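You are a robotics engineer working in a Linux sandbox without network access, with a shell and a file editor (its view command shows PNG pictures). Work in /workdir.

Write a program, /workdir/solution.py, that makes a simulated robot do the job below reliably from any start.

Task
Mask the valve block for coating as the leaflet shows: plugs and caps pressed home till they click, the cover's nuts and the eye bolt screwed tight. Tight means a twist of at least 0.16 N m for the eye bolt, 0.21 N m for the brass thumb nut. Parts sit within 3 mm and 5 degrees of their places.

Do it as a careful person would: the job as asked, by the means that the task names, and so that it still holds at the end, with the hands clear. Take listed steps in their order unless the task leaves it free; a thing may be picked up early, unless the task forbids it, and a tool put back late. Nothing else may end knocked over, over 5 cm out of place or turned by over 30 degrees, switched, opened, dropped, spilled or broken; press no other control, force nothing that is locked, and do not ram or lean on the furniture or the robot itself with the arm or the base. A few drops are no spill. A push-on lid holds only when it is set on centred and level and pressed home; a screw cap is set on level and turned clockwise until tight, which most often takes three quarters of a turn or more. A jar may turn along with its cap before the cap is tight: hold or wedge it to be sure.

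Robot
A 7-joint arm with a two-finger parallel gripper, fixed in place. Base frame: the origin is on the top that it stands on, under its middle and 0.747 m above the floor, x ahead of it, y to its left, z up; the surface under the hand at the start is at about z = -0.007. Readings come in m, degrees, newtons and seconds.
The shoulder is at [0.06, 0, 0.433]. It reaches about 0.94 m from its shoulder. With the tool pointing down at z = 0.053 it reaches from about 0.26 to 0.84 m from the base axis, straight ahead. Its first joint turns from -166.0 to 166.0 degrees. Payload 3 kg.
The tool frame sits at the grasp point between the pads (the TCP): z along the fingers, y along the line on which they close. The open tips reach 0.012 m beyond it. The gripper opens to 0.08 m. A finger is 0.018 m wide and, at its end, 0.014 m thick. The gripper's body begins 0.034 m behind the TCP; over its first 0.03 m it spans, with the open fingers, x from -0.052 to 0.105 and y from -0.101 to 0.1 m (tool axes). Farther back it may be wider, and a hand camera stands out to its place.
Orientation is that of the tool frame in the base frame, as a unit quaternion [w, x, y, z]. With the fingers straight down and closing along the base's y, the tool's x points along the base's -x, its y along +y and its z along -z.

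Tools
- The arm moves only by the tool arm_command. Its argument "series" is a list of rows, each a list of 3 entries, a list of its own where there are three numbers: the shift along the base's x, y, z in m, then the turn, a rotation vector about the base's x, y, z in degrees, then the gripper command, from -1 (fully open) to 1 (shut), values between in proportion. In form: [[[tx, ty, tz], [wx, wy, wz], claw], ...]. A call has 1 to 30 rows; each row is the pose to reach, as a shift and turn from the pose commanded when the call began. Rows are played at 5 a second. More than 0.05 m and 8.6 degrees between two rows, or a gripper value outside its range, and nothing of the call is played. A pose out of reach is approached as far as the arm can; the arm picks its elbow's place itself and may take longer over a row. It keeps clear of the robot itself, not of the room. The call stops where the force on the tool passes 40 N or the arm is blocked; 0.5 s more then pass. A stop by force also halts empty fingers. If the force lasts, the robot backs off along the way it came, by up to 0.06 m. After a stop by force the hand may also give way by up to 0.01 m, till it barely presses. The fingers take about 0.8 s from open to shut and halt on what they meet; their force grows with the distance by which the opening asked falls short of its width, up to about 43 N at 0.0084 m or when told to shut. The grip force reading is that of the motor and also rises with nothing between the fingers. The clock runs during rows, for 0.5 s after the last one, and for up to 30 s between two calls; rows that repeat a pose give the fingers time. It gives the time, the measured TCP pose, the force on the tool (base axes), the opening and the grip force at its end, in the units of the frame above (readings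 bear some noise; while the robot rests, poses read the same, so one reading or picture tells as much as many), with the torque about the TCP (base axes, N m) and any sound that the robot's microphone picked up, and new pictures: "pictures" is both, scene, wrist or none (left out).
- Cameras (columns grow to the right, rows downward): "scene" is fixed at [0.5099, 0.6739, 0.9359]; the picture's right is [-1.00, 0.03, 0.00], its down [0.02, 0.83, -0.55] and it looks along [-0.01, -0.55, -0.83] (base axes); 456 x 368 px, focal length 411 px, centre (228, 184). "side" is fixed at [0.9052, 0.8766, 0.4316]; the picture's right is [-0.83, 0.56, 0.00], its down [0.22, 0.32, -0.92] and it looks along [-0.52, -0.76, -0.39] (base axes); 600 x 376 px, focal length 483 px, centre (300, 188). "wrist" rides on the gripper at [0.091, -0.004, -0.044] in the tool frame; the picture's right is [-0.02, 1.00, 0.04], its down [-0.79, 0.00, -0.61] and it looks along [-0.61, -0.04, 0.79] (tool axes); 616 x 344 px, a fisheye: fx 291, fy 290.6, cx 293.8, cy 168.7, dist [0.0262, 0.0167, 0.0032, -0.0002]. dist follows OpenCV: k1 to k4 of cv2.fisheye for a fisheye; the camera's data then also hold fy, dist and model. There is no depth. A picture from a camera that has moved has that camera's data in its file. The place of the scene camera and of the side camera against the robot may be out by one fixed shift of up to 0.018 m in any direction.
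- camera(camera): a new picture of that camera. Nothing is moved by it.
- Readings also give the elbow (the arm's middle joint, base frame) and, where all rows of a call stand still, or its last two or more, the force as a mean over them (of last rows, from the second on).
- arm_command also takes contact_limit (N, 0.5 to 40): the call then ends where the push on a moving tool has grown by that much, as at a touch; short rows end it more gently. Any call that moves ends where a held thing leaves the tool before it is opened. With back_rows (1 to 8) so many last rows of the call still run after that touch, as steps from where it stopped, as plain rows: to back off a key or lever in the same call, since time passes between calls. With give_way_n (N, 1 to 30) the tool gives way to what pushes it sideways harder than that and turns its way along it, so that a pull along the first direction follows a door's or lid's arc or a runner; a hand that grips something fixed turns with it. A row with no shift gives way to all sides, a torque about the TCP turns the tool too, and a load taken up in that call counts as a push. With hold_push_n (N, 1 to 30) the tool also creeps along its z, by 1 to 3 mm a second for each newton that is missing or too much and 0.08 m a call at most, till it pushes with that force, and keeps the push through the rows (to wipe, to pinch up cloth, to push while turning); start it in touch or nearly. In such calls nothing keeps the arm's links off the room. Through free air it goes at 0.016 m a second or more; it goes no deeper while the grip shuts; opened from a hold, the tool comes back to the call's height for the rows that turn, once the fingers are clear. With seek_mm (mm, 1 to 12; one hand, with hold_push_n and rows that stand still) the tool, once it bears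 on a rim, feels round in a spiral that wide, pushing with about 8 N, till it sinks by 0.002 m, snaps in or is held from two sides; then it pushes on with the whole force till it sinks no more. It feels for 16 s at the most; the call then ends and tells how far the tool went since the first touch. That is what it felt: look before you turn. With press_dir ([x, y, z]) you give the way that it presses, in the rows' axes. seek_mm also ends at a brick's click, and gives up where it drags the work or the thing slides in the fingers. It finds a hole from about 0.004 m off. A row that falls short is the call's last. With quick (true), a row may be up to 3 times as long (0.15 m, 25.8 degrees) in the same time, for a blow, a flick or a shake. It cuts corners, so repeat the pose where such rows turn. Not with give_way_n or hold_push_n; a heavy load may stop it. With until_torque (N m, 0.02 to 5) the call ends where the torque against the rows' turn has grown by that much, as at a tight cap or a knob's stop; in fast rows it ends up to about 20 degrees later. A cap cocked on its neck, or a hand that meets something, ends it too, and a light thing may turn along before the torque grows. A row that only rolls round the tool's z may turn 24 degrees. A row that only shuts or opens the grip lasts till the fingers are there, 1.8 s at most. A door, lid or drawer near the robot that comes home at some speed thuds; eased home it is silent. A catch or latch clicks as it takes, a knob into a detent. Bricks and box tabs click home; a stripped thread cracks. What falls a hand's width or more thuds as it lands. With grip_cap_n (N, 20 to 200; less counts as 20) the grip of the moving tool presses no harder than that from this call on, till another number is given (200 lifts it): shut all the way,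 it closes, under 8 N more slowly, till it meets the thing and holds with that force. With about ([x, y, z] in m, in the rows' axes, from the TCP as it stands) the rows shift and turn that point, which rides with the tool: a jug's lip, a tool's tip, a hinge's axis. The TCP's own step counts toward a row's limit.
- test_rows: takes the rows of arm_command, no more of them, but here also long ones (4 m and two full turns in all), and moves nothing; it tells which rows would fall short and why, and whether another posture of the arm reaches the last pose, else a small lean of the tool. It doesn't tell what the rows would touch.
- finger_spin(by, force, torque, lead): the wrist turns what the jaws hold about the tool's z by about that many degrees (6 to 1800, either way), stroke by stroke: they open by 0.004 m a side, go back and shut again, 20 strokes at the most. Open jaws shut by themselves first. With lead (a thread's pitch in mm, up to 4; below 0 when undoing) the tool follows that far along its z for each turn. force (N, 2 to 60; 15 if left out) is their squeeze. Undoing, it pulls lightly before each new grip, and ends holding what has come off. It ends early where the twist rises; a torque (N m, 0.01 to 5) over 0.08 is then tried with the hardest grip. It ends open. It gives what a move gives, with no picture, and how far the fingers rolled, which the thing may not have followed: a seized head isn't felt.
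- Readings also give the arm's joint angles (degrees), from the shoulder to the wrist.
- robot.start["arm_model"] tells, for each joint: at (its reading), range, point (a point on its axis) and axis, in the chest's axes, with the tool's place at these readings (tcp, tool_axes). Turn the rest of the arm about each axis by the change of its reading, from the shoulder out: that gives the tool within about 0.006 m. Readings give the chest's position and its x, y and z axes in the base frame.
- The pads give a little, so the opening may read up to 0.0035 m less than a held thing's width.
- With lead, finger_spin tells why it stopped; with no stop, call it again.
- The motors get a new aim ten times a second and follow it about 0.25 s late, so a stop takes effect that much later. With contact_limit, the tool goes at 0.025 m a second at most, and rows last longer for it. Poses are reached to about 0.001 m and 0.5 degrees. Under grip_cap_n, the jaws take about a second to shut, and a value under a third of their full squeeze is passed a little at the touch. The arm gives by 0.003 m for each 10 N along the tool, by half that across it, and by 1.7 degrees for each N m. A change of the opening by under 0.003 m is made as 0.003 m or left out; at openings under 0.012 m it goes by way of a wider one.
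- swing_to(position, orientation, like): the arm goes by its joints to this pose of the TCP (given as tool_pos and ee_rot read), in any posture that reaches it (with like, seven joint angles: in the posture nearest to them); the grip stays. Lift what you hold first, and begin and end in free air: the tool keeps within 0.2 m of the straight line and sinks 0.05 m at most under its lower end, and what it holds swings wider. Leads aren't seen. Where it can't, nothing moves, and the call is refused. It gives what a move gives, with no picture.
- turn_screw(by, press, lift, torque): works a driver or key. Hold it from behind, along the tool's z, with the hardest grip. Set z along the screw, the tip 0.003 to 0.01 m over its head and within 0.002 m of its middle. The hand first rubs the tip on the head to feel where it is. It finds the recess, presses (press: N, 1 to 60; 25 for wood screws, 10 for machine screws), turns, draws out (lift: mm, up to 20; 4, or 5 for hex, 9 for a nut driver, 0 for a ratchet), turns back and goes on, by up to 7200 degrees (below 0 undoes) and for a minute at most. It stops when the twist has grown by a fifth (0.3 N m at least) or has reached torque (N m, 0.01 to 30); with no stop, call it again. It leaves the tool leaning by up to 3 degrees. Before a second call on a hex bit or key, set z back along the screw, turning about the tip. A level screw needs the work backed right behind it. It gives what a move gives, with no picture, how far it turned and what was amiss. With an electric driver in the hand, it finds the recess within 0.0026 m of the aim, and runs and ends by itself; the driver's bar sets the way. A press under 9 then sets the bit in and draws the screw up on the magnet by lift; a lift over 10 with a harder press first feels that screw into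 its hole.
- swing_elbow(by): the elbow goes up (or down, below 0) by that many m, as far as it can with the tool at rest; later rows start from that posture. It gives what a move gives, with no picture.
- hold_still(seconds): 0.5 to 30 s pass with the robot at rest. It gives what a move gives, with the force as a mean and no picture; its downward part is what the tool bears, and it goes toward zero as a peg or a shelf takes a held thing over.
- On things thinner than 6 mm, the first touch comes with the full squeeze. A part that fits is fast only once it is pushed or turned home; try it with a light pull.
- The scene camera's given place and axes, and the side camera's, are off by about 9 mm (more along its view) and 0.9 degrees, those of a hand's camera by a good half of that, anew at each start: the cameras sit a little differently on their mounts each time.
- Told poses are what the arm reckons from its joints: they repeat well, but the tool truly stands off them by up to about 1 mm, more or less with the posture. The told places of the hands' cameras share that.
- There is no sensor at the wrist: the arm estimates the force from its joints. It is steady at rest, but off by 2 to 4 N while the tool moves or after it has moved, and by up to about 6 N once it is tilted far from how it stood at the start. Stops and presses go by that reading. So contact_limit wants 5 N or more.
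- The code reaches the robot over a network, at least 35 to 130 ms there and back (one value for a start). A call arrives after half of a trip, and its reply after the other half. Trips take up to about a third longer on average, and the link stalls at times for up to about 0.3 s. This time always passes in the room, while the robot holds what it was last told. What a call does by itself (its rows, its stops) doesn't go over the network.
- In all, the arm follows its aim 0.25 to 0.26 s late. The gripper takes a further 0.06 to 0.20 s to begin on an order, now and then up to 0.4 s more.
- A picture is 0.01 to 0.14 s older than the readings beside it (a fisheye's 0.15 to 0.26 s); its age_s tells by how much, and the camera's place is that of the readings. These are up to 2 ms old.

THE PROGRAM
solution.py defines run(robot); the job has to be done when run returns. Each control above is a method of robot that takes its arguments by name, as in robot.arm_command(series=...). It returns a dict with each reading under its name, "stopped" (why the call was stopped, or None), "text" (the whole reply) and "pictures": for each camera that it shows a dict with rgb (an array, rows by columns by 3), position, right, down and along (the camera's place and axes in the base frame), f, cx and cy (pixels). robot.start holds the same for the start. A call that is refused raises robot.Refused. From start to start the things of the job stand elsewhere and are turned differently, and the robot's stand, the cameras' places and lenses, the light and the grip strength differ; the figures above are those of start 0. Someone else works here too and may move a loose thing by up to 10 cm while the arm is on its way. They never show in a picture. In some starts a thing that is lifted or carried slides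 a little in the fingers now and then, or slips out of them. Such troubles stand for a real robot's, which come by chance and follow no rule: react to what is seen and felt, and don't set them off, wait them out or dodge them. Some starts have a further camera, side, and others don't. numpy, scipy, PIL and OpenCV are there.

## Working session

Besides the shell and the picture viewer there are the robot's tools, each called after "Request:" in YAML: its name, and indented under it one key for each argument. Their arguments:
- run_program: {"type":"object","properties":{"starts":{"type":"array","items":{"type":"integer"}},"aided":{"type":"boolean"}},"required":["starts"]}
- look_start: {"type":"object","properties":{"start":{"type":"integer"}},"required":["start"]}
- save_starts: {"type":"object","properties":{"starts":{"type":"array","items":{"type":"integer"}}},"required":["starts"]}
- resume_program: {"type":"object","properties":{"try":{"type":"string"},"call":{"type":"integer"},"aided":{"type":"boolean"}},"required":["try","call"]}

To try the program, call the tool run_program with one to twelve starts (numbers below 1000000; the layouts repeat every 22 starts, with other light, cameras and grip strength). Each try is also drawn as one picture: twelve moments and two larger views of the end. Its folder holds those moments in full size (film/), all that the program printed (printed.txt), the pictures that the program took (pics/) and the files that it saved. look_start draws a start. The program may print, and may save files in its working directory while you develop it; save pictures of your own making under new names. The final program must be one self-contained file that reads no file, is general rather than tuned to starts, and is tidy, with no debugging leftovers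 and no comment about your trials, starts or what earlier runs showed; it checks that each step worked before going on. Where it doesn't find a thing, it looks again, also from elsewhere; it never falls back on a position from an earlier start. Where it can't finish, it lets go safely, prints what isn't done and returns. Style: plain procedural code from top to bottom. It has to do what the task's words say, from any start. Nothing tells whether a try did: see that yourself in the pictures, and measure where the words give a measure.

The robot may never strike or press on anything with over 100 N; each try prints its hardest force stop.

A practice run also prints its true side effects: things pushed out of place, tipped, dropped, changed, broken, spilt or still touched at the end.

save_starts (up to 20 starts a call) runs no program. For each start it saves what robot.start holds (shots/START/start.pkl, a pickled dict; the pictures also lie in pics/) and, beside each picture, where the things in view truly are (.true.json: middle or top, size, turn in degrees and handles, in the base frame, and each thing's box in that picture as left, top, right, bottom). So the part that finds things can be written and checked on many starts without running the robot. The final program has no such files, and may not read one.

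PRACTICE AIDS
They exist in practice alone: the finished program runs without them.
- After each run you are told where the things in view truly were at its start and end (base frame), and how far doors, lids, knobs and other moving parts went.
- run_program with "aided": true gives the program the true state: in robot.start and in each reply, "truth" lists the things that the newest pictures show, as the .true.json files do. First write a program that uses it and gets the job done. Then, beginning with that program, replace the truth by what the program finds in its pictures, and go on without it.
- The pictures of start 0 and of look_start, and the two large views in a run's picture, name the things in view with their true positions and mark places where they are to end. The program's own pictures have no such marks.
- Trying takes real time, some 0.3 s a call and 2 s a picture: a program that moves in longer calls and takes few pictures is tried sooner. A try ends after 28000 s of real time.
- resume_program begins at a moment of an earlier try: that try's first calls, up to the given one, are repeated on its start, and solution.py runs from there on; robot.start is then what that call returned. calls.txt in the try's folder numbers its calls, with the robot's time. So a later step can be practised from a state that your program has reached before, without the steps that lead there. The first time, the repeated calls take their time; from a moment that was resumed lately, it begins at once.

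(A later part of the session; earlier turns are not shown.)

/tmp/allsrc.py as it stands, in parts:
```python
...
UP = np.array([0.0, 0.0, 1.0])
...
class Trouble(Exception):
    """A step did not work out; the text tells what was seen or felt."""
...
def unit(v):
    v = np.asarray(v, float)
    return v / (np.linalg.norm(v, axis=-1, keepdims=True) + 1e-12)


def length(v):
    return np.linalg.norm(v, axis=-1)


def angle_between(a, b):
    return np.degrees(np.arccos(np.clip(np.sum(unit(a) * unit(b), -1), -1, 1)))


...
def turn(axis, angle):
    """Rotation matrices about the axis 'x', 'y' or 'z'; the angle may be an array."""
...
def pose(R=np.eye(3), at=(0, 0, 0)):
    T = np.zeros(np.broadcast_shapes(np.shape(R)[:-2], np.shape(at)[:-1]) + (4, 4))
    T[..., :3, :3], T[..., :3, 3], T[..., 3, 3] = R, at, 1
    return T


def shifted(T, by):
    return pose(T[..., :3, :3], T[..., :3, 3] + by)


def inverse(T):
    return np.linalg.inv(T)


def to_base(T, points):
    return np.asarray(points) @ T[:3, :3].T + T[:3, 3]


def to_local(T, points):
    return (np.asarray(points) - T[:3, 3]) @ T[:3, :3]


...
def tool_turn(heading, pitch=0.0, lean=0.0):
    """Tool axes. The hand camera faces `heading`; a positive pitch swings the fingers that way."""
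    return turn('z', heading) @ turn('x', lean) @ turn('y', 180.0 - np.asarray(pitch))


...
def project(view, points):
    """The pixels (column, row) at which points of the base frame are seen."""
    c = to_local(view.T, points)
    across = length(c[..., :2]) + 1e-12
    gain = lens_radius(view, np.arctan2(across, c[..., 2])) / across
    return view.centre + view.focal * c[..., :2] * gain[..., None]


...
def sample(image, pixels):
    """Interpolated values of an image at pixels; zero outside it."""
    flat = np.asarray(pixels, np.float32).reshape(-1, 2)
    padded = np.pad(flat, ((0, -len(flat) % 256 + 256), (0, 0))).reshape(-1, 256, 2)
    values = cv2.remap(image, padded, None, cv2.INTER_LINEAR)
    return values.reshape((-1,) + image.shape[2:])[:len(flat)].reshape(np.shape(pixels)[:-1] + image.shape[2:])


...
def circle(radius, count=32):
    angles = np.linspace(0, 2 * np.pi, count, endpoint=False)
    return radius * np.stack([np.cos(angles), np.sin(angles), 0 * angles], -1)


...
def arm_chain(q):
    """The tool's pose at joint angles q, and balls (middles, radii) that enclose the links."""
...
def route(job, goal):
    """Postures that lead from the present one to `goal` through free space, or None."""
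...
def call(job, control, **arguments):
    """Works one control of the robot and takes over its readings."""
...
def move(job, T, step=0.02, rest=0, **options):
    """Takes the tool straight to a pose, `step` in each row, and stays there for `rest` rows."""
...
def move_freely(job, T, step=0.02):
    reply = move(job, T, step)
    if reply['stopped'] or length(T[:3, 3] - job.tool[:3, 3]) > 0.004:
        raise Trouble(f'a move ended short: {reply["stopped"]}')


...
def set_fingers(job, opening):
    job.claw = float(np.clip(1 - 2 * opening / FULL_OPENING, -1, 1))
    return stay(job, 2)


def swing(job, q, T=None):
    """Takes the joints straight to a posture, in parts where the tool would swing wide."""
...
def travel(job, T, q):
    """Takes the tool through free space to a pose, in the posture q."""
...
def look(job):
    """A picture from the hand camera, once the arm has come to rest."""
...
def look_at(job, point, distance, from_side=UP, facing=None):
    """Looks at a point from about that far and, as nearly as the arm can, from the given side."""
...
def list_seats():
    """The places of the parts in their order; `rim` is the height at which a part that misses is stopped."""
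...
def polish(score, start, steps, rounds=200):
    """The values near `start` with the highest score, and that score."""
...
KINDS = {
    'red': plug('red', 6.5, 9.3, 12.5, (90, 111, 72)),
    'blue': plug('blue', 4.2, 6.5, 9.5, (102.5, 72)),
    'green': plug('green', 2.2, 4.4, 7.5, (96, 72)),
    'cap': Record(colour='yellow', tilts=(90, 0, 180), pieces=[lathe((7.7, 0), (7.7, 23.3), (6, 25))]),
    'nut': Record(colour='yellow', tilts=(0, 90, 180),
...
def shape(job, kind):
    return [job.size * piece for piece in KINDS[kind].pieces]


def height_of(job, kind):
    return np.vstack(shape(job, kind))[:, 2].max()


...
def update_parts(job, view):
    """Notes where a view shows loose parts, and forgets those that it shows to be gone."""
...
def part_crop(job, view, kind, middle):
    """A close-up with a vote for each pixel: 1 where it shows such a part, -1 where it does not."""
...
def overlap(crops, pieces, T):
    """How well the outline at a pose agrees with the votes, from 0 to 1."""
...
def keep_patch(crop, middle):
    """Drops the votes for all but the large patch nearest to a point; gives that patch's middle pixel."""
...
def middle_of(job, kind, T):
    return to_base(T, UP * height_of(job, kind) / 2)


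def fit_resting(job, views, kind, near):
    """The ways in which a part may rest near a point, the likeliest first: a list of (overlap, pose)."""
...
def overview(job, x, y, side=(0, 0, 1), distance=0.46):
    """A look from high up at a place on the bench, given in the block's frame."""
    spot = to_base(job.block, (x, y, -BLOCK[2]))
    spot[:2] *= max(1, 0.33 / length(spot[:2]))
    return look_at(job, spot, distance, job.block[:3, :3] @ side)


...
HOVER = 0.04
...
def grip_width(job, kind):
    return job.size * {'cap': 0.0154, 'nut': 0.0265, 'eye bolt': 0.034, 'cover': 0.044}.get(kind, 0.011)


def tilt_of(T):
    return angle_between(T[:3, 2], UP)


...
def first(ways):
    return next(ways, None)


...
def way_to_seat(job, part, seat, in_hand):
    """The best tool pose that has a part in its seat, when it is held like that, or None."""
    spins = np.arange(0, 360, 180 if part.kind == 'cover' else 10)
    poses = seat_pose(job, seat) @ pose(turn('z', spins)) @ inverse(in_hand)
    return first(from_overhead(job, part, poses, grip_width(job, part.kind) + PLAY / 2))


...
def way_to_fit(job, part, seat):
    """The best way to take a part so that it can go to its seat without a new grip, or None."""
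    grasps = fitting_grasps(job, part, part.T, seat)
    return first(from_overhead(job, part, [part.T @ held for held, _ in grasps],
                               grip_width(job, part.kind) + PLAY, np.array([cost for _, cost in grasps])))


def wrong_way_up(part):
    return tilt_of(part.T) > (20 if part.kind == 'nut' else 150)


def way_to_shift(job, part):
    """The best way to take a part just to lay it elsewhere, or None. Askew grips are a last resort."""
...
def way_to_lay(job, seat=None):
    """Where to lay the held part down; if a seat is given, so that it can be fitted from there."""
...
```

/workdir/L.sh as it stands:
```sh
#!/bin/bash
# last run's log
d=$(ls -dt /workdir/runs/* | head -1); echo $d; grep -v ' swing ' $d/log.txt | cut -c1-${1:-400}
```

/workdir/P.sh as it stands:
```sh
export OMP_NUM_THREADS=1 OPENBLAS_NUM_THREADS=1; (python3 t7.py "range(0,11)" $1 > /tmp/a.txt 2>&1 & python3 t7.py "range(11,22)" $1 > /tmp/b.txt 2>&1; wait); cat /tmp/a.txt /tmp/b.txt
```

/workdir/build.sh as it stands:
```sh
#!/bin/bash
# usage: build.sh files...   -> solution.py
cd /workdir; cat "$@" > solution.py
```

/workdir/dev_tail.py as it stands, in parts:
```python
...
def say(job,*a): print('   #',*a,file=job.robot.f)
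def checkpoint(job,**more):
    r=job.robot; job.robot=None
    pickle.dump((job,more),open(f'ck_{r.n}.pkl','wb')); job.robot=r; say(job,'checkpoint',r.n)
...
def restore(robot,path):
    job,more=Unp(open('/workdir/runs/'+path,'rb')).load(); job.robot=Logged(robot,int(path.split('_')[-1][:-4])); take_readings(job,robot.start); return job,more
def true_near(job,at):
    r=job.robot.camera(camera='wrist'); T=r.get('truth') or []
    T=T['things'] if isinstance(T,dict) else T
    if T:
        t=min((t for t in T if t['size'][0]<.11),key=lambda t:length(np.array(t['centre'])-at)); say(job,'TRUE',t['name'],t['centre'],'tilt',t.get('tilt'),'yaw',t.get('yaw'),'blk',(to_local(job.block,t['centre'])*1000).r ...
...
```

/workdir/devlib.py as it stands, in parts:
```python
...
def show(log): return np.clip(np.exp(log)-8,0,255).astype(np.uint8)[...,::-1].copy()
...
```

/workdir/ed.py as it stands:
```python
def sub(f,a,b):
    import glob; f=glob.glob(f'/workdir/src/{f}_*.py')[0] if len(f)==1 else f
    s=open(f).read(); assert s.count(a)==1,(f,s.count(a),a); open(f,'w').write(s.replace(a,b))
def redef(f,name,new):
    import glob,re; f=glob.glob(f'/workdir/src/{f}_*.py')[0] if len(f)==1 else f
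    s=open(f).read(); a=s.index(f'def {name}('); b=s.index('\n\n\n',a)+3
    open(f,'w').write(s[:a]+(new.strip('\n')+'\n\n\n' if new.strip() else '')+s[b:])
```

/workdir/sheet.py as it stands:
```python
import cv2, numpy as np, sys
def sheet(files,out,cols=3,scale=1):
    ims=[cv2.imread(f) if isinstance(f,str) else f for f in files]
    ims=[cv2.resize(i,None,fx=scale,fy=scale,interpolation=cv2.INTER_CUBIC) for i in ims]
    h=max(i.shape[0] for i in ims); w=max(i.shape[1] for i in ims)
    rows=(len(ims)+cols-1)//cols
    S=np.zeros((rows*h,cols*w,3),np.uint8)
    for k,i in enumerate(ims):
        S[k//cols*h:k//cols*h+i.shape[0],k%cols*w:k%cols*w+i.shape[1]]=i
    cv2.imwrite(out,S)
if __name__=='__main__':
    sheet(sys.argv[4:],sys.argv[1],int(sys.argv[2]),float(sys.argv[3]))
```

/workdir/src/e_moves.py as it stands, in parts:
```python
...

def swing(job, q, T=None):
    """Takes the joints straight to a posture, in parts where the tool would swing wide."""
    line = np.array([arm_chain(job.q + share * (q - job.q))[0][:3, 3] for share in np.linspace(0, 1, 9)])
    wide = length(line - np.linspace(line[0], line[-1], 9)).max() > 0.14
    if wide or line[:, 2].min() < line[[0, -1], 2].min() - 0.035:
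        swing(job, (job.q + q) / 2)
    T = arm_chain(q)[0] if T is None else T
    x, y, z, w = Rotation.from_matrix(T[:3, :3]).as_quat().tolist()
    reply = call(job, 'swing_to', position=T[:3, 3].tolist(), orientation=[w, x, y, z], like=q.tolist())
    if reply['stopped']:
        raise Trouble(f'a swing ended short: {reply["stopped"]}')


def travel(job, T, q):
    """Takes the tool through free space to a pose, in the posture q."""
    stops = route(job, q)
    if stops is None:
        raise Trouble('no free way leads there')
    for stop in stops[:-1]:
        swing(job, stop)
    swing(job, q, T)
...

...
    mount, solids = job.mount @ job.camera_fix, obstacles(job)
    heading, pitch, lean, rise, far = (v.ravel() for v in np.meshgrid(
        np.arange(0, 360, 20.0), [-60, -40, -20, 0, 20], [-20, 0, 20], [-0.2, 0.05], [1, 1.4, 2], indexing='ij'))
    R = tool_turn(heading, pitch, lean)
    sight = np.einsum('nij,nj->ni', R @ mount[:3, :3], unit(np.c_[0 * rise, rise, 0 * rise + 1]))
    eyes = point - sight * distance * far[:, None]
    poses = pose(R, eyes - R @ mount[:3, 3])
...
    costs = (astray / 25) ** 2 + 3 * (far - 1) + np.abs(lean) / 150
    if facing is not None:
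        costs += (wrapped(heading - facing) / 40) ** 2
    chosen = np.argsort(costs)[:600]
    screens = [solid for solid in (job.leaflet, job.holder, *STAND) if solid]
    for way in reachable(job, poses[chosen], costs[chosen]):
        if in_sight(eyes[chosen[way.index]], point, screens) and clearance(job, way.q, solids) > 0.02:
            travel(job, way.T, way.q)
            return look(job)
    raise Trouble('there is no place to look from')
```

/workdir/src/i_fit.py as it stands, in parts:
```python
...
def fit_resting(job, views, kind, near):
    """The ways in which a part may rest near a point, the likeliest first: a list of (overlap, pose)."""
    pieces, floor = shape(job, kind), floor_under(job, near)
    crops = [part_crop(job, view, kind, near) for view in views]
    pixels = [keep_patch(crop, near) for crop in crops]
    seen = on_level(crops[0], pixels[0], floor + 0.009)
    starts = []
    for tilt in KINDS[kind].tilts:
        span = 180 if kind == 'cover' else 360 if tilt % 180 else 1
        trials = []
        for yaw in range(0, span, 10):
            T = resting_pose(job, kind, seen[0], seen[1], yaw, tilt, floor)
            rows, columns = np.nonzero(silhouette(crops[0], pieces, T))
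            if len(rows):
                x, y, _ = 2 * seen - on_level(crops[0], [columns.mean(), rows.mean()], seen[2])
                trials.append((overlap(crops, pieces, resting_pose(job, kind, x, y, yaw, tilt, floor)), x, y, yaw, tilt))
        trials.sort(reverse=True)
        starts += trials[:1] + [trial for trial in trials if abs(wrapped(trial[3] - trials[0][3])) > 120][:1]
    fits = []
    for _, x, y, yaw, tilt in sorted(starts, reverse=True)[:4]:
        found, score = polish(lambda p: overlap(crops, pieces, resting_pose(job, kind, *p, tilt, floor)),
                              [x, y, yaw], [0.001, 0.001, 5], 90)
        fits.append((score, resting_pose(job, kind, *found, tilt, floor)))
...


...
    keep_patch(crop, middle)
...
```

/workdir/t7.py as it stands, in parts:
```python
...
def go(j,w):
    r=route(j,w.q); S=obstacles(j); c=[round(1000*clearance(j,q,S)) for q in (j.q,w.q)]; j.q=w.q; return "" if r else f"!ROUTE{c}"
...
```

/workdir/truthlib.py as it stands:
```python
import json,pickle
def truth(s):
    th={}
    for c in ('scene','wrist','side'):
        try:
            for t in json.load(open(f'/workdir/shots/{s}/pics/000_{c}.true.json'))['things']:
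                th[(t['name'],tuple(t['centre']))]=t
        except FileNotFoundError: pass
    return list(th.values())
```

View /workdir/v/a.png

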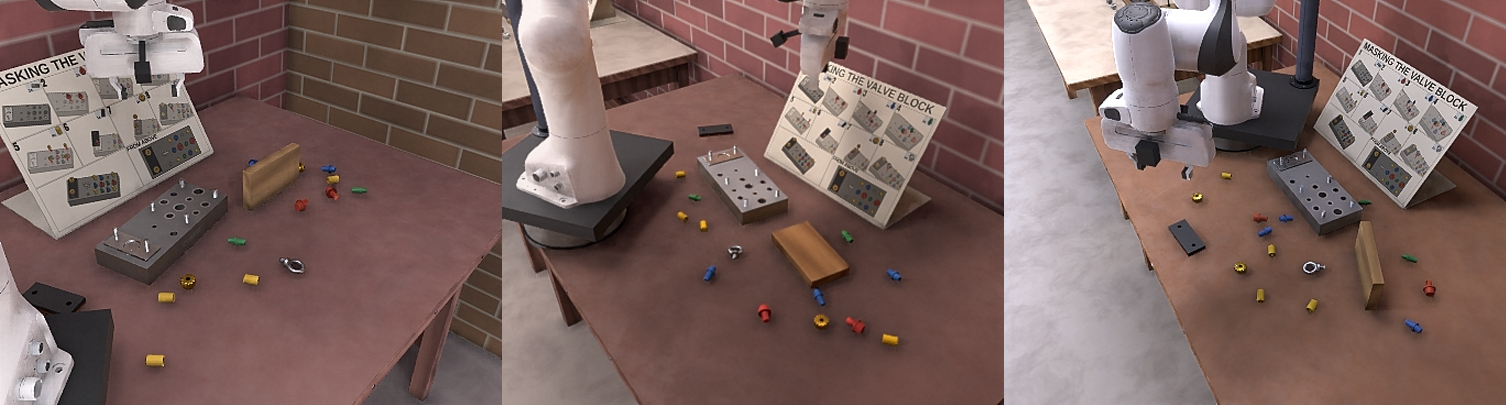

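```bash
cd /workdir
python3 - <<'E'
from ed import *
sub('i',"""    return sorted(fits, key=lambda fit: -fit[0]) or [(0, None)]
""",'''    return sorted(fits, key=lambda fit: -fit[0]) or [(0, pose(at=near))]


def refit(job, view, kind, placed, steps):
    """The best overlap and its three values p, for a part that is at about placed(p = 0)."""
    middle, pieces = middle_of(job, kind, placed(np.zeros(3))), shape(job, kind)
    crop = part_crop(job, view, kind, middle)
    keep_patch(crop, middle)
    found, score = polish(lambda p: overlap([crop], pieces, placed(p)), np.zeros(3), steps, 90)
    return score, found
''')
E
cat > src/l_find.py <<'E'
# ---------------------------------------------------------------- finding a part

def is_good_fit(kind, score):
    return score > {'eye bolt': 0.55, 'nut': 0.62}.get(kind, 0.75)


def likeliest(job, views, kinds, near):
    """The best fit among the given kinds, with some favour for a kind's usual tilt: (overlap, pose, kind)."""
    fits = [(score, T, kind) for kind in kinds for score, T in fit_resting(job, views, kind, near)]
    return max(fits, key=lambda fit: fit[0] + 0.03 * (abs(tilt_of(fit[1]) - KINDS[fit[2]].tilts[0]) < 1))


def mouth_darkness(job, view, T, end):
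    """How much darker than its rim the middle of a cap's end is."""
    light = [sample(view.log, project(view, to_base(T, job.size * circle(radius) + UP * end)))[:, :2].mean(-1)
             for radius in (0.002, 0.0055)]
    return np.median(light[1]) - np.median(light[0])


def with_mouth_found(job, view, T):
    """A cap's pose, turned end for end if the view shows that its mouth is at the other end."""
    top = height_of(job, 'cap')
    top_is_seen = to_local(T, view.T[:3, 3])[2] > top / 2
    mouth_is_seen = mouth_darkness(job, view, T, top * top_is_seen) > 0.15
    return T @ pose(turn('y', 180), UP * top) if top_is_seen == mouth_is_seen else T


def inspect(job, part):
    """Looks closely at a part, from above and then from one end, to learn what it is and how it lies."""
    distance = 0.2 if part.kind == 'cover' else 0.15
    part.T = None
    views = [look_at(job, part.at, distance)]
    update_parts(job, views[0])
    score, T, kind = likeliest(job, views, ('cap', 'nut') if part.kind == 'cap' else [part.kind], part.at)
    if is_good_fit(kind, score + 0.05) and kind != 'cover':
        along = unit(T[:3, 2] * [1, 1, 0] + 0.01 * part.at)
        at = middle_of(job, kind, T)
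        views.append(look_at(job, at, 0.13, [UP + 1.2 * along, UP - 1.2 * along]))
        score, T, kind = likeliest(job, views, [kind], at)
    if not is_good_fit(kind, score):
        raise Trouble(f'no {part.kind} is to be made out where one was seen')
    part.kind, part.T = kind, with_mouth_found(job, views[1], T) if kind == 'cap' else T
    part.at, part.trust = middle_of(job, kind, T), 4
    if part not in job.parts:
        job.parts.append(part)


def candidates(job, kind):
    """The loose parts that may be of a kind, the most promising first."""
    parts = [part for part in job.parts if not part.seat and part.kind in (kind, 'cap' * (kind == 'nut'))]
    return sorted(parts, key=lambda part: (part.failures, part.trust < 2, length(part.at - job.middle)))


def search(job, kind):
    """Looks over the bench until a further part of a kind turns up."""
    known = candidates(job, kind)
    x, y, _ = to_local(job.block, job.tool[:3, 3])
    places = [(x, y, UP, 0.3), (x, y)] + sorted(
        [(a, b) for a in (-0.3, -0.1, 0.1, 0.3, 0.5) for b in (-0.25, -0.05, 0.12)],
        key=lambda place: np.hypot(place[0] - x, place[1] - y))
    for place in places:
        try:
            update_parts(job, overview(job, *place))
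        except Trouble:
            continue
        if any(part not in known for part in candidates(job, kind)):
            return


def find_part(job, kind):
    """A loose part of a kind, inspected."""
    for _ in range(8):
        if not any(part.failures < 2 for part in candidates(job, kind)):
            search(job, kind)
        for part in candidates(job, kind)[:1]:
            try:
                inspect(job, part)
            except Trouble:
                part.failures += 1
            if part.T is not None and part.kind == kind:
                return part
    raise Trouble(f'no loose {kind} is to be found')


E
cat > src/m_handle.py <<'E'
# ---------------------------------------------------------------- taking, laying and setting parts

def sink(job, T, limit):
    """Goes slowly to a pose, or till the tool touches something; gives the height left to go."""
    move(job, T, 0.004, contact_limit=limit)
    return job.tool[2, 3] - T[2, 3]


def rise(job, by=HOVER):
    move_freely(job, shifted(job.tool, UP * by), 0.012)


def check_held(job):
    if job.opening < 0.004:
        raise Trouble(f'the {job.held.kind} is not between the fingers')


def pick(job, part, way):
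    """Takes a part and lifts it, after a last look at whether it still lies there."""
    set_fingers(job, way.opening)
    travel(job, way.above, way.q)
    view = look(job)

    def moved(p):
        return pose(turn('z', p[2]), part.at + [p[0], p[1], 0]) @ pose(at=-part.at)

    shows_turn = part.kind in ('cover', 'eye bolt') or 20 < tilt_of(part.T) < 150
    score, p = refit(job, view, part.kind, lambda p: moved(p) @ part.T, [0.001, 0.001, 3 * shows_turn])
    if not is_good_fit(part.kind, score + 0.1) or length(p[:2]) > 0.006 or abs(p[2]) > 12:
        update_parts(job, view)
        raise Trouble(f'the {part.kind} no longer lies as it did')
    take(job, part, moved(p) @ way.T, inverse(way.T) @ part.T)


def take(job, part, T, in_hand):
    """Sinks onto a part, grips it and lifts it."""
    move_freely(job, shifted(T, UP * 0.025))
    if sink(job, T, 9) > 0.002:
        raise Trouble(f'the hand met something on its way down to the {part.kind}')
    job.held, job.rest_turn, part.seat = part, T[:3, :3], None
    job.in_hand = shifted(in_hand, to_local(job.tool, T[:3, 3]) * [1, 0, 1])
    set_fingers(job, 0)
    rise(job)
    check_held(job)


def let_go(job, seat=None):
    """Opens the fingers, notes where the part is left, and lifts the hand clear."""
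    part, T = job.held, job.tool @ job.in_hand
    set_fingers(job, job.opening + 0.009)
    job.held, part.seat, part.T, part.at = None, seat, T, middle_of(job, part.kind, T)
    rise(job)


def lay_down(job, seat=None):
    way = way_to_lay(job, seat)
    travel(job, way.above, way.q)
    check_held(job)
    sink(job, way.T, 7)
    let_go(job)


def shift_part(job, part, seat):
    """Lays a part where, and so that, it can be taken for its seat."""
    way = way_to_shift(job, part)
    if way is None:
        raise Trouble(f'the hand cannot get at the {part.kind}')
    pick(job, part, way)
    if wrong_way_up(part) and way.T[2, 0] > 0.6:
        job.rest_turn = tool_turn(0, 30)
    lay_down(job, seat)


def take_for(job, part, seat):
    """Gets a part into the hand with a grip that suits its seat."""
    for _ in range(4):
        way = way_to_fit(job, part, seat)
        if way:
            return pick(job, part, way)
        shift_part(job, part, seat)
        inspect(job, part)
    raise Trouble(f'the {part.kind} will not lie so that it can be fitted')


def set_in(job, seat):
    """Carries the held part to its seat and lowers it in until it bears."""
    way = way_to_seat(job, job.held, seat, job.in_hand)
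    if way is None:
        raise Trouble(f'the {seat.kind} cannot be brought to its place in this grip')
    travel(job, way.above, way.q)
    check_held(job)
    look(job)
    goal, depth = way.T, job.size * (seat.rim - seat.at[2])
    move_freely(job, shifted(goal, UP * (depth + 0.005)))
    left = sink(job, shifted(goal, -UP * 0.004), 7) - 0.004
    return left


E
python3 - <<'E'
from ed import *
sub('e','''def look_at(job, point, distance, from_side=UP, facing=None):
    """Looks at a point from about that far and, as nearly as the arm can, from the given side."""''','''def look_at(job, point, distance, sides=UP, facing=None):
    """Looks at a point from about that far and, as nearly as the arm can, from one of the given sides."""''')
sub('e',"    costs = (angle_between(-sight, from_side) / 25) ** 2 + 3","    astray = angle_between(-sight[:, None], np.reshape(sides, (-1, 3))).min(1)\n    costs = (astray / 25) ** 2 + 3")
E
cat >> dev_tail.py <<'E'
def spy(name,show):
    f=globals()[name]
    def g(job,*a,**k):
        try: r=f(job,*a,**k)
        except Trouble as e:
            if not getattr(e,'said',0): say(job,'TROUBLE in',name,e); e.said=1
            raise
        t=show(job,r,*a)
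        if t is not None: say(job,name,*t)
        return r
    globals()[name]=g
R3=lambda v:np.round(v,3).tolist()
spy('likeliest',lambda j,r,v,*a:(len(v),r[2],round(r[0],2),'tilt',round(tilt_of(r[1])),R3(middle_of(j,r[2],r[1]))))
spy('mouth_darkness',lambda j,r,v,T,e:(round(r,2),'angle',round(angle_between(to_local(T,v.T[:3,3]),UP)),'call',j.robot.n))
spy('refit',lambda j,r,*a:(round(r[0],2),np.round(r[1]*[1000,1000,1],1)))
for n in ('inspect','pick','shift_part','lay_down','search'): spy(n,lambda j,r,*a:())
spy('set_in',lambda j,r,*a:(r,))
E
cat > m7.py <<'E'
def run(robot):
    job,_=restore(robot,'013_start0/ck_40.pkl'); job.bench-=.001; job.chance=np.random.default_rng(0)
    job.worktop=ConvexHull(np.array([p.at[:2] for p in job.parts])); S=list_seats()
    for seat in (S[-1],):
        part=find_part(job,seat.kind); take_for(job,part,seat); look(job); true_near(job,job.tool[:3,3]); say(job,'expect',middle_of(job,part.kind,job.tool@job.in_hand)); checkpoint(job)
        set_in(job,seat); true_near(job,job.tool[:3,3]); checkpoint(job); at=job.tool[:3,3]
        let_go(job,seat); look(job); true_near(job,at); checkpoint(job)
    for seat in (S[8],S[3],S[6]):
        part=find_part(job,seat.kind); take_for(job,part,seat); look(job); true_near(job,job.tool[:3,3]); say(job,'expect',middle_of(job,part.kind,job.tool@job.in_hand)); checkpoint(job)
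        set_in(job,seat); true_near(job,job.tool[:3,3]); at=job.tool[:3,3]
        for k in range(16):
            r=call(job,'arm_command',series=[[[0,0,-.002],[0,0,0],1]]*2)
            if job.force[2]>25 or r.get('heard'): break
        true_near(job,at); let_go(job,seat); look(job); true_near(job,at)
def rise(job, by=HOVER): move(job, shifted(job.tool, UP * by), 0.012)
E
./build.sh src/*.py dev_tail.py m7.py
```

```text
(no output)
```

Request:
resume_program:
  try: "013_start0"
  call: 40
  aided: true

```text
start 0: the program crashed; ended at 168 s after 93 calls; force stops 0; side effects: mk cap3 is still touched; picture: runs/022_start0/film.png
truly, at the start (base frame, m): flange cover middle [0.372, 0.278, -0.001], turned -148.0 degrees; red masking plug middle [0.263, 0.058, 0.006], turned -105.0 degrees; red masking plug middle [0.301, 0.184, 0.006], turned -90.0 degrees; blue masking plug middle [0.396, -0.001, 0.002], turned -71.0 degrees; blue masking plug middle [0.535, -0.034, 0.002], turned 147.0 degrees; blue masking plug middle [0.257, -0.032, 0.002], turned 137.0 degrees; green masking plug middle [0.401, -0.2, 0.001], turned -160.0 degrees; green masking plug middle [0.237, -0.189, 0.0], turned -33.0 degrees; yellow stud cap middle [0.352, -0.276, 0.001], turned -134.0 degrees; yellow stud cap middle [0.814, 0.333, 0.001], turned 55.0 degrees; yellow stud cap middle [0.497, 0.243, 0.001], turned 54.0 degrees; yellow stud cap middle [0.478, 0.362, 0.001], turned 35.0 degrees; brass thumb nut middle [0.381, 0.076, 0.002], turned 30.0 degrees; brass thumb nut middle [0.197, -0.25, 0.002], turned 51.0 degrees; eye bolt middle [0.473, -0.091, 0.001], turned 8.0 degrees; valve block middle [0.551, 0.147, 0.027], turned -120.0 degrees
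truly, at the end (base frame, m): flange cover middle [0.372, 0.278, -0.001], turned -148.0 degrees; red masking plug middle [0.263, 0.058, 0.006], turned -105.0 degrees; red masking plug middle [0.301, 0.184, 0.006], turned -90.0 degrees; blue masking plug middle [0.396, -0.001, 0.002], turned -71.0 degrees; blue masking plug middle [0.535, -0.034, 0.002], turned 147.0 degrees; blue masking plug middle [0.257, -0.032, 0.002], turned 137.0 degrees; green masking plug middle [0.401, -0.2, 0.001], turned -160.0 degrees; green masking plug middle [0.237, -0.189, 0.0], turned -33.0 degrees; yellow stud cap middle [0.352, -0.276, 0.001], turned -134.0 degrees; yellow stud cap middle [0.814, 0.333, 0.001], turned 55.0 degrees; yellow stud cap middle [0.411, 0.156, 0.141], turned -117.0 degrees; yellow stud cap middle [0.478, 0.362, 0.001], turned 35.0 degrees; brass thumb nut middle [0.381, 0.076, 0.002], turned 30.0 degrees; brass thumb nut middle [0.197, -0.25, 0.002], turned 51.0 degrees; eye bolt middle [0.568, 0.17, 0.053], turned -155.0 degrees; valve block middle [0.55, 0.147, 0.027], turned -120.0 degrees
Traceback (most recent call last):
  File "solution.py", line 501, in call
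    reply = getattr(job.robot, control)(**arguments)
  File "solution.py", line 1526, in f
    try: r=getattr(s.r,name)(**a)
           ~~~~~~~~~~~~~~~~~^^^^^
Refused: it found no way there; nothing moved

The above exception was the direct cause of the following exception:

Traceback (most recent call last):
  File "solution.py", line 1578, in run
    set_in(job,seat); true_near(job,job.tool[:3,3]); at=job.tool[:3,3]
    ~~~~~~^^^^^^^^^^
  File "solution.py", line 1555, in g
    try: r=f(job,*a,**k)
           ~^^^^^^^^^^^^
  File "solution.py", line 1506, in set_in
    travel(job, way.above, way.q)
    ~~~~~~^^^^^^^^^^^^^^^^^^^^^^^
  File "solution.py", line 552, in travel
    swing(job, q, T)
    ~~~~~^^^^^^^^^^^
  File "solution.py", line 540, in swing
    reply = call(job, 'swing_to', position=T[:3, 3].tolist(), orientation=[w, x, y, z], like=q.tolist())
  File "solution.py", line 503, in call
    raise Trouble(f'the robot refused {control}: {refusal}') from refusal
<run_path>.Trouble: the robot refused swing_to: it found no way there; nothing moved
```

```bash
cd /workdir; ./L.sh 200 | grep -E '#|heard|REF|stop|\[0.0, 0.0, -2.0\]' | sed 's/stopped in row.*/STOP/'
```

```text
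   # likeliest 1 eye bolt 0.83 tilt 101 [0.473, -0.09, 0.001]
   # likeliest 2 eye bolt 0.77 tilt 101 [0.473, -0.09, 0.001]
   # inspect
   # refit 0.78 [-0.   0.6 -0.3]
   # pick
   # lay_down
   # shift_part
   # likeliest 1 eye bolt 0.88 tilt 101 [0.546, 0.334, 0.001]
   # likeliest 2 eye bolt 0.87 tilt 101 [0.546, 0.334, 0.001]
   # inspect
   # refit 0.83 [ 0.2  0.6 -0. ]
   # pick
   # TRUE eye bolt [0.546, 0.336, 0.041] tilt 101 yaw 128.0 blk [-162.3  -98.3    9.3]
   # expect [0.5456 0.3354 0.0415]
   # checkpoint 80
87 108.0 arm_c {'contact_limit': 7, 'rows': (4, [0.4, 0.0, -13.8], 0.3, 1.0)} [0.5732, 0.1608, 0.061] F [-2.1, 0.9, -0.3] M -0.05 o 0.0319 43.1 STOP
   # set_in 0.0008067788232670771
   # TRUE eye bolt [0.568, 0.17, 0.053] tilt 0 yaw -155.0 blk [-29.4   3.5  21.3]
   # checkpoint 88
   # TRUE eye bolt [0.568, 0.17, 0.053] tilt 0 yaw -155.0 blk [-29.4   3.5  21.3]
   # checkpoint 93
   # likeliest 1 cap 0.97 tilt 90 [0.497, 0.243, 0.001]
   # likeliest 2 cap 0.96 tilt 90 [0.497, 0.243, 0.001]
   # mouth_darkness 0.06 angle 40 call 101
   # inspect
   # refit 0.99 [ 0.  -0.  -0.3]
   # pick
   # lay_down
   # shift_part
   # likeliest 1 cap 0.93 tilt 90 [0.411, 0.155, 0.001]
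   # likeliest 2 cap 0.93 tilt 90 [0.411, 0.155, 0.001]
   # mouth_darkness 0.87 angle 135 call 120
   # inspect
   # refit 0.98 [-0.5  0.7  2.1]
   # pick
   # TRUE yellow stud cap [0.411, 0.155, 0.04] tilt 89 yaw -113.0 blk [  61.9 -125.2    8.3]
   # expect [0.4098 0.1555 0.0412]
   # checkpoint 131
REFUSED swing_to {} it found no way there; nothing moved
   # TROUBLE in set_in the robot refused swing_to: it found no way there; nothing moved
```

```bash
cd /workdir && tail -8 runs/022_start0/log.txt | cut -c1-200; grep -c swing runs/022_start0/log.txt; grep swing runs/022_start0/log.txt | awk -F"'dq': " '{print $2}' | cut -d, -f1 | sort -n | tr '\n' ' '; cat >> devlib.py <<'E'
class Unp(pickle.Unpickler):
    def find_class(s,m,n): return Record if n in('Record','SimpleNamespace') else super().find_class(m,n)
def ck(p): return Unp(open('/workdir/runs/'+p,'rb')).load()
E
cat > t8.py <<'E'
from devlib import *
j,_=ck('022_start0/ck_131.pkl'); w=way_to_seat(j,j.held,list_seats()[8],j.in_hand); print(j.q,w.q,route(j,w.q))
for s in np.linspace(0,1,9): print(arm_chain(j.q+s*(w.q-j.q))[0][:3,3])
E
python3 t8.py
```

```text
128 165.4 arm_c {'rows': (4, [0.0, 0.0, 40.0], 0.0, 1.0)} [0.4025, 0.1587, 0.0492] F [0.1, 0.6, 0.2] M -0.23 o 0.0079 42.7
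   # pick
   # TRUE yellow stud cap [0.411, 0.155, 0.04] tilt 89 yaw -113.0 blk [  61.9 -125.2    8.3]
   # expect [0.4098 0.1555 0.0412]
   # checkpoint 131
132 168.4 swing {'q': [33, 13, -4, 154, -117, 30, -9], 'dq': 0, 'err': 0.4} [0.4028, 0.1592, 0.1496] F [0.7, 0.3, 0.0] M -0.06 o 0.0079 42.8
REFUSED swing_to {} it found no way there; nothing moved
   # TROUBLE in set_in the robot refused swing_to: it found no way there; nothing moved
28
  0 0 0 0 0 0 0 0 0 0 0 0 0 1 1 1 1 2 2 2 2 3 3 4 4 4 [  33.4   34.1   -2.5  143.2 -120.3   32.8   -2.5] [  27.6443   42.8927    7.5597  116.9195  -59.2576   68.9046 -198.    ] [array([  33.4887,   13.3966,   -4.6378,  154.0578, -117.6974,   29.2471,   -9.0277]), array([  27.6443,   42.8927,    7.5597,  116.9195,  -59.2576,   68.9046, -198.    ])]
[0.403  0.1592 0.0493]
[0.4336 0.1647 0.0534]
[0.4597 0.1671 0.0589]
[0.481  0.1672 0.0651]
[0.497  0.1657 0.0714]
[0.5074 0.1635 0.0774]
[0.5125 0.1617 0.0828]
[0.5123 0.1612 0.0876]
[0.5073 0.1629 0.0919]
```

```bash
cd /workdir && cat > m9.py <<'E'
def run(robot):
    job,_=restore(robot,'022_start0/ck_131.pkl')
    a=job.q.copy(); b=np.array([27.6443,42.8927,7.5597,116.9195,-59.2576,68.9046,-198.])
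    for s in (1,.97,.94,.9,.85,.8,.7,.6,.5):
        try: swing(job,a+s*(b-a)); break
        except Trouble: say(job,s)
    for s in (1,.97,.94,.9,.85,.8,.7,.6):
        try: swing(job,a+s*(b-a)); break
        except Trouble: say(job,s)
    look(job); true_near(job,job.tool[:3,3]); say(job,'expect',middle_of(job,'cap',job.tool@job.in_hand))
    for o in (.008,.011,.014):
        set_fingers(job,o); look(job); true_near(job,job.tool[:3,3])
E
./build.sh src/*.py dev_tail.py m9.py
```

```text
(no output)
```

Request:
resume_program:
  try: "022_start0"
  call: 132
  aided: true

```text
start 0: the program ran to its end; ended at 183 s after 22 calls; force stops 0; side effects: none; picture: runs/023_start0/film.png
truly, at the start (base frame, m): flange cover middle [0.372, 0.278, -0.001], turned -148.0 degrees; red masking plug middle [0.263, 0.058, 0.006], turned -105.0 degrees; red masking plug middle [0.301, 0.184, 0.006], turned -90.0 degrees; blue masking plug middle [0.396, -0.001, 0.002], turned -71.0 degrees; blue masking plug middle [0.535, -0.034, 0.002], turned 147.0 degrees; blue masking plug middle [0.257, -0.032, 0.002], turned 137.0 degrees; green masking plug middle [0.401, -0.2, 0.001], turned -160.0 degrees; green masking plug middle [0.237, -0.189, 0.0], turned -33.0 degrees; yellow stud cap middle [0.352, -0.276, 0.001], turned -134.0 degrees; yellow stud cap middle [0.814, 0.333, 0.001], turned 55.0 degrees; yellow stud cap middle [0.497, 0.243, 0.001], turned 54.0 degrees; yellow stud cap middle [0.478, 0.362, 0.001], turned 35.0 degrees; brass thumb nut middle [0.381, 0.076, 0.002], turned 30.0 degrees; brass thumb nut middle [0.197, -0.25, 0.002], turned 51.0 degrees; eye bolt middle [0.473, -0.091, 0.001], turned 8.0 degrees; valve block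 middle [0.551, 0.147, 0.027], turned -120.0 degrees
truly, at the end (base frame, m): flange cover middle [0.372, 0.278, -0.001], turned -148.0 degrees; red masking plug middle [0.263, 0.058, 0.006], turned -105.0 degrees; red masking plug middle [0.301, 0.184, 0.006], turned -90.0 degrees; blue masking plug middle [0.396, -0.001, 0.002], turned -71.0 degrees; blue masking plug middle [0.535, -0.034, 0.002], turned 147.0 degrees; blue masking plug middle [0.257, -0.032, 0.002], turned 137.0 degrees; green masking plug middle [0.401, -0.2, 0.001], turned -160.0 degrees; yellow stud cap middle [0.814, 0.333, 0.001], turned 55.0 degrees; yellow stud cap middle [0.524, 0.145, 0.039], turned 46.0 degrees; yellow stud cap middle [0.478, 0.362, 0.001], turned 35.0 degrees; brass thumb nut middle [0.381, 0.076, 0.002], turned 30.0 degrees; brass thumb nut middle [0.197, -0.25, 0.002], turned 51.0 degrees; eye bolt middle [0.568, 0.17, 0.053], turned -155.0 degrees; valve block middle [0.55, 0.147, 0.027], turned -120.0 degrees; leaflet middle [0.751, -0.063, 0.119], turned -136.0 degrees; plug holder middle [0.328, -0.096, 0.004], turned -127.0 degrees
```

```bash
cd /workdir; d=$(ls -d runs/* | tail -1); cut -c1-200 $d/log.txt; ls $d/pics; python3 sheet.py v/a.png 2 1 $(ls runs/022_start0/pics/*.png | tail -5 | head -4)
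```

```text
REFUSED swing_to {} it found no way there; nothing moved
   # 1
REFUSED swing_to {} it found no way there; nothing moved
   # 0.97
REFUSED swing_to {} it found no way there; nothing moved
   # 0.94
REFUSED swing_to {} it found no way there; nothing moved
   # 0.9
REFUSED swing_to {} it found no way there; nothing moved
   # 0.85
132 173.2 swing {'q': [29, 37, 5, 124, -71, 61, -160], 'dq': 0, 'err': 0.4} [0.5173, 0.161, 0.1105] F [-0.1, 2.8, 2.9] M 0.06 o 0.0079 43.4
133 174.8 swing {'q': [27, 43, 8, 117, -60, 69, -198], 'dq': 0, 'err': 0.2} [0.5073, 0.163, 0.0918] F [-1.4, 3.2, 1.2] M 0.21 o 0.0079 42.9
   # TRUE yellow stud cap [0.509, 0.155, 0.083] tilt 2 yaw 79.0 blk [ 13.  -40.2  51.3]
   # expect [0.5086 0.1551 0.0839]
137 177.4 arm_c {'rows': (2, [0, 0, 0], 0.0, 0.8)} [0.5072, 0.1629, 0.0917] F [-1.4, 3.2, 1.2] M 0.21 o 0.0081 0.1
   # TRUE yellow stud cap [0.524, 0.145, 0.039] tilt 88 yaw 46.0 blk [ 14.2 -22.2   7.3]
141 179.5 arm_c {'rows': (2, [0, 0, 0], 0.0, 0.73)} [0.5072, 0.1629, 0.0916] F [-1.4, 3.2, 1.2] M 0.21 o 0.0111 0.1
   # TRUE yellow stud cap [0.524, 0.145, 0.039] tilt 88 yaw 46.0 blk [ 14.2 -22.2   7.3]
145 181.6 arm_c {'rows': (2, [0, 0, 0], 0.0, 0.65)} [0.5072, 0.1629, 0.0916] F [-1.4, 3.1, 1.2] M 0.21 o 0.0141 0.0
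   # TRUE yellow stud cap [0.524, 0.145, 0.039] tilt 88 yaw 46.0 blk [ 14.2 -22.2   7.3]
168_wrist.json
168_wrist.png
169_wrist.json
169_wrist.png
172_wrist.json
172_wrist.png
173_wrist.json
173_wrist.png
176_wrist.json
176_wrist.png
177_wrist.json
177_wrist.png
181_wrist.json
181_wrist.png
182_wrist.json
182_wrist.png
```

View /workdir/v/a.png

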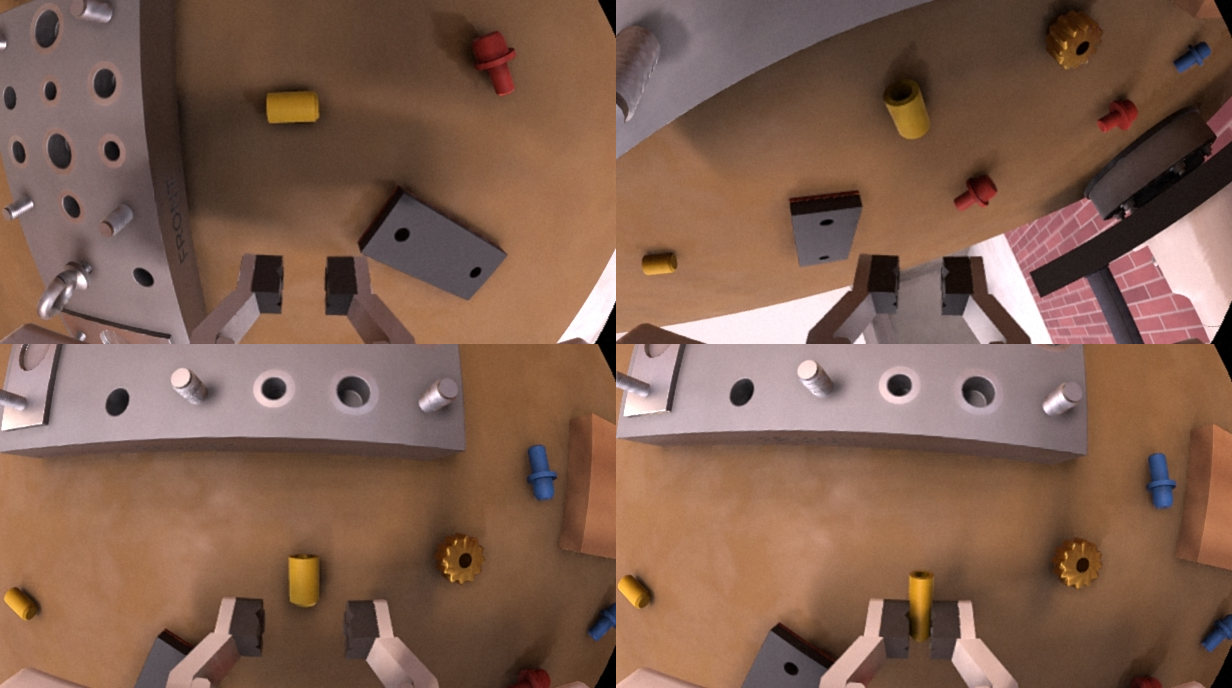

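```bash
cd /workdir
python3 - <<'E'
from ed import *
redef('e','swing','''
def swing(job, q, T=None):
    """Takes the joints straight to a posture, in parts where they turn far or the tool would swing wide."""
    line = np.array([arm_chain(job.q + share * (q - job.q))[0][:3, 3] for share in np.linspace(0, 1, 9)])
    wide = length(line - np.linspace(line[0], line[-1], 9)).max() > 0.14
    if wide or line[:, 2].min() < line[[0, -1], 2].min() - 0.035 or np.abs(q - job.q).max() > 130:
        swing(job, (job.q + q) / 2)
        return swing(job, q, T)
    T = arm_chain(q)[0] if T is None else T
    x, y, z, w = Rotation.from_matrix(T[:3, :3]).as_quat().tolist()
    try:
        reply = call(job, 'swing_to', position=T[:3, 3].tolist(), orientation=[w, x, y, z], like=q.tolist())
    except Trouble:
        if np.abs(q - job.q).max() < 25:
            raise
        swing(job, (job.q + q) / 2)
        return swing(job, q, T)
    if reply['stopped']:
        raise Trouble(f'a swing ended short: {reply["stopped"]}')
''')
sub('m',"    set_fingers(job, 0)\n","    set_fingers(job, grip_width(job, 'cap') - 0.002 if part.kind == 'cap' else 0)\n")
E
cat > m7.py <<'E'
def run(robot):
    job,_=restore(robot,'022_start0/ck_93.pkl'); S=list_seats()
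    for seat in (S[8],S[10],S[4],S[6]):
        part=find_part(job,seat.kind); take_for(job,part,seat); look(job); true_near(job,job.tool[:3,3]); say(job,'expect',middle_of(job,part.kind,job.tool@job.in_hand),job.opening); checkpoint(job)
        set_in(job,seat); true_near(job,job.tool[:3,3]); at=job.tool[:3,3]
        for k in range(16):
            r=call(job,'arm_command',series=[[[0,0,-.002],[0,0,0],job.claw]]*2)
            if job.force[2]>25 or r.get('heard') or job.tool[2,3]<at[2]-.005: break
        true_near(job,at); let_go(job,seat); look(job); true_near(job,at)
def rise(job, by=HOVER): move(job, shifted(job.tool, UP * by), 0.012)
E
./build.sh src/*.py dev_tail.py m7.py
```

```text
(no output)
```

Request:
resume_program:
  try: "022_start0"
  call: 93
  aided: true

```text
start 0: the program ran to its end; ended at 462 s after 266 calls; force stops 0; side effects: the hand isn't clear of mk green2; picture: runs/024_start0/film.png
truly, at the start (base frame, m): flange cover middle [0.372, 0.278, -0.001], turned -148.0 degrees; red masking plug middle [0.263, 0.058, 0.006], turned -105.0 degrees; red masking plug middle [0.301, 0.184, 0.006], turned -90.0 degrees; blue masking plug middle [0.396, -0.001, 0.002], turned -71.0 degrees; blue masking plug middle [0.535, -0.034, 0.002], turned 147.0 degrees; blue masking plug middle [0.257, -0.032, 0.002], turned 137.0 degrees; green masking plug middle [0.401, -0.2, 0.001], turned -160.0 degrees; green masking plug middle [0.237, -0.189, 0.0], turned -33.0 degrees; yellow stud cap middle [0.352, -0.276, 0.001], turned -134.0 degrees; yellow stud cap middle [0.814, 0.333, 0.001], turned 55.0 degrees; yellow stud cap middle [0.497, 0.243, 0.001], turned 54.0 degrees; yellow stud cap middle [0.478, 0.362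, 0.001], turned 35.0 degrees; brass thumb nut middle [0.381, 0.076, 0.002], turned 30.0 degrees; brass thumb nut middle [0.197, -0.25, 0.002], turned 51.0 degrees; eye bolt middle [0.473, -0.091, 0.001], turned 8.0 degrees; valve block middle [0.551, 0.147, 0.027], turned -120.0 degrees
truly, at the end (base frame, m): flange cover middle [0.372, 0.278, -0.001], turned -148.0 degrees; red masking plug middle [0.263, 0.058, 0.006], turned -105.0 degrees; red masking plug middle [0.301, 0.184, 0.006], turned -90.0 degrees; blue masking plug middle [0.475, 0.092, 0.042], turned -134.0 degrees; blue masking plug middle [0.535, -0.034, 0.002], turned 147.0 degrees; blue masking plug middle [0.257, -0.032, 0.002], turned 137.0 degrees; green masking plug middle [0.494, 0.126, 0.037], turned -135.0 degrees; green masking plug middle [0.237, -0.189, 0.0], turned -33.0 degrees; yellow stud cap middle [0.814, 0.333, 0.001], turned 55.0 degrees; yellow stud cap middle [0.509, 0.155, 0.046], turned 77.0 degrees; yellow stud cap middle [0.46, 0.07, 0.046], turned 87.0 degrees; brass thumb nut middle [0.381, 0.076, 0.002], turned 30.0 degrees; brass thumb nut middle [0.197, -0.25, 0.002], turned 51.0 degrees; eye bolt middle [0.568, 0.17, 0.053], turned -155.0 degrees; valve block middle [0.551, 0.147, 0.027], turned -120.0 degrees; plug holder middle [0.328, -0.096, 0.004], turned -127.0 degrees
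```

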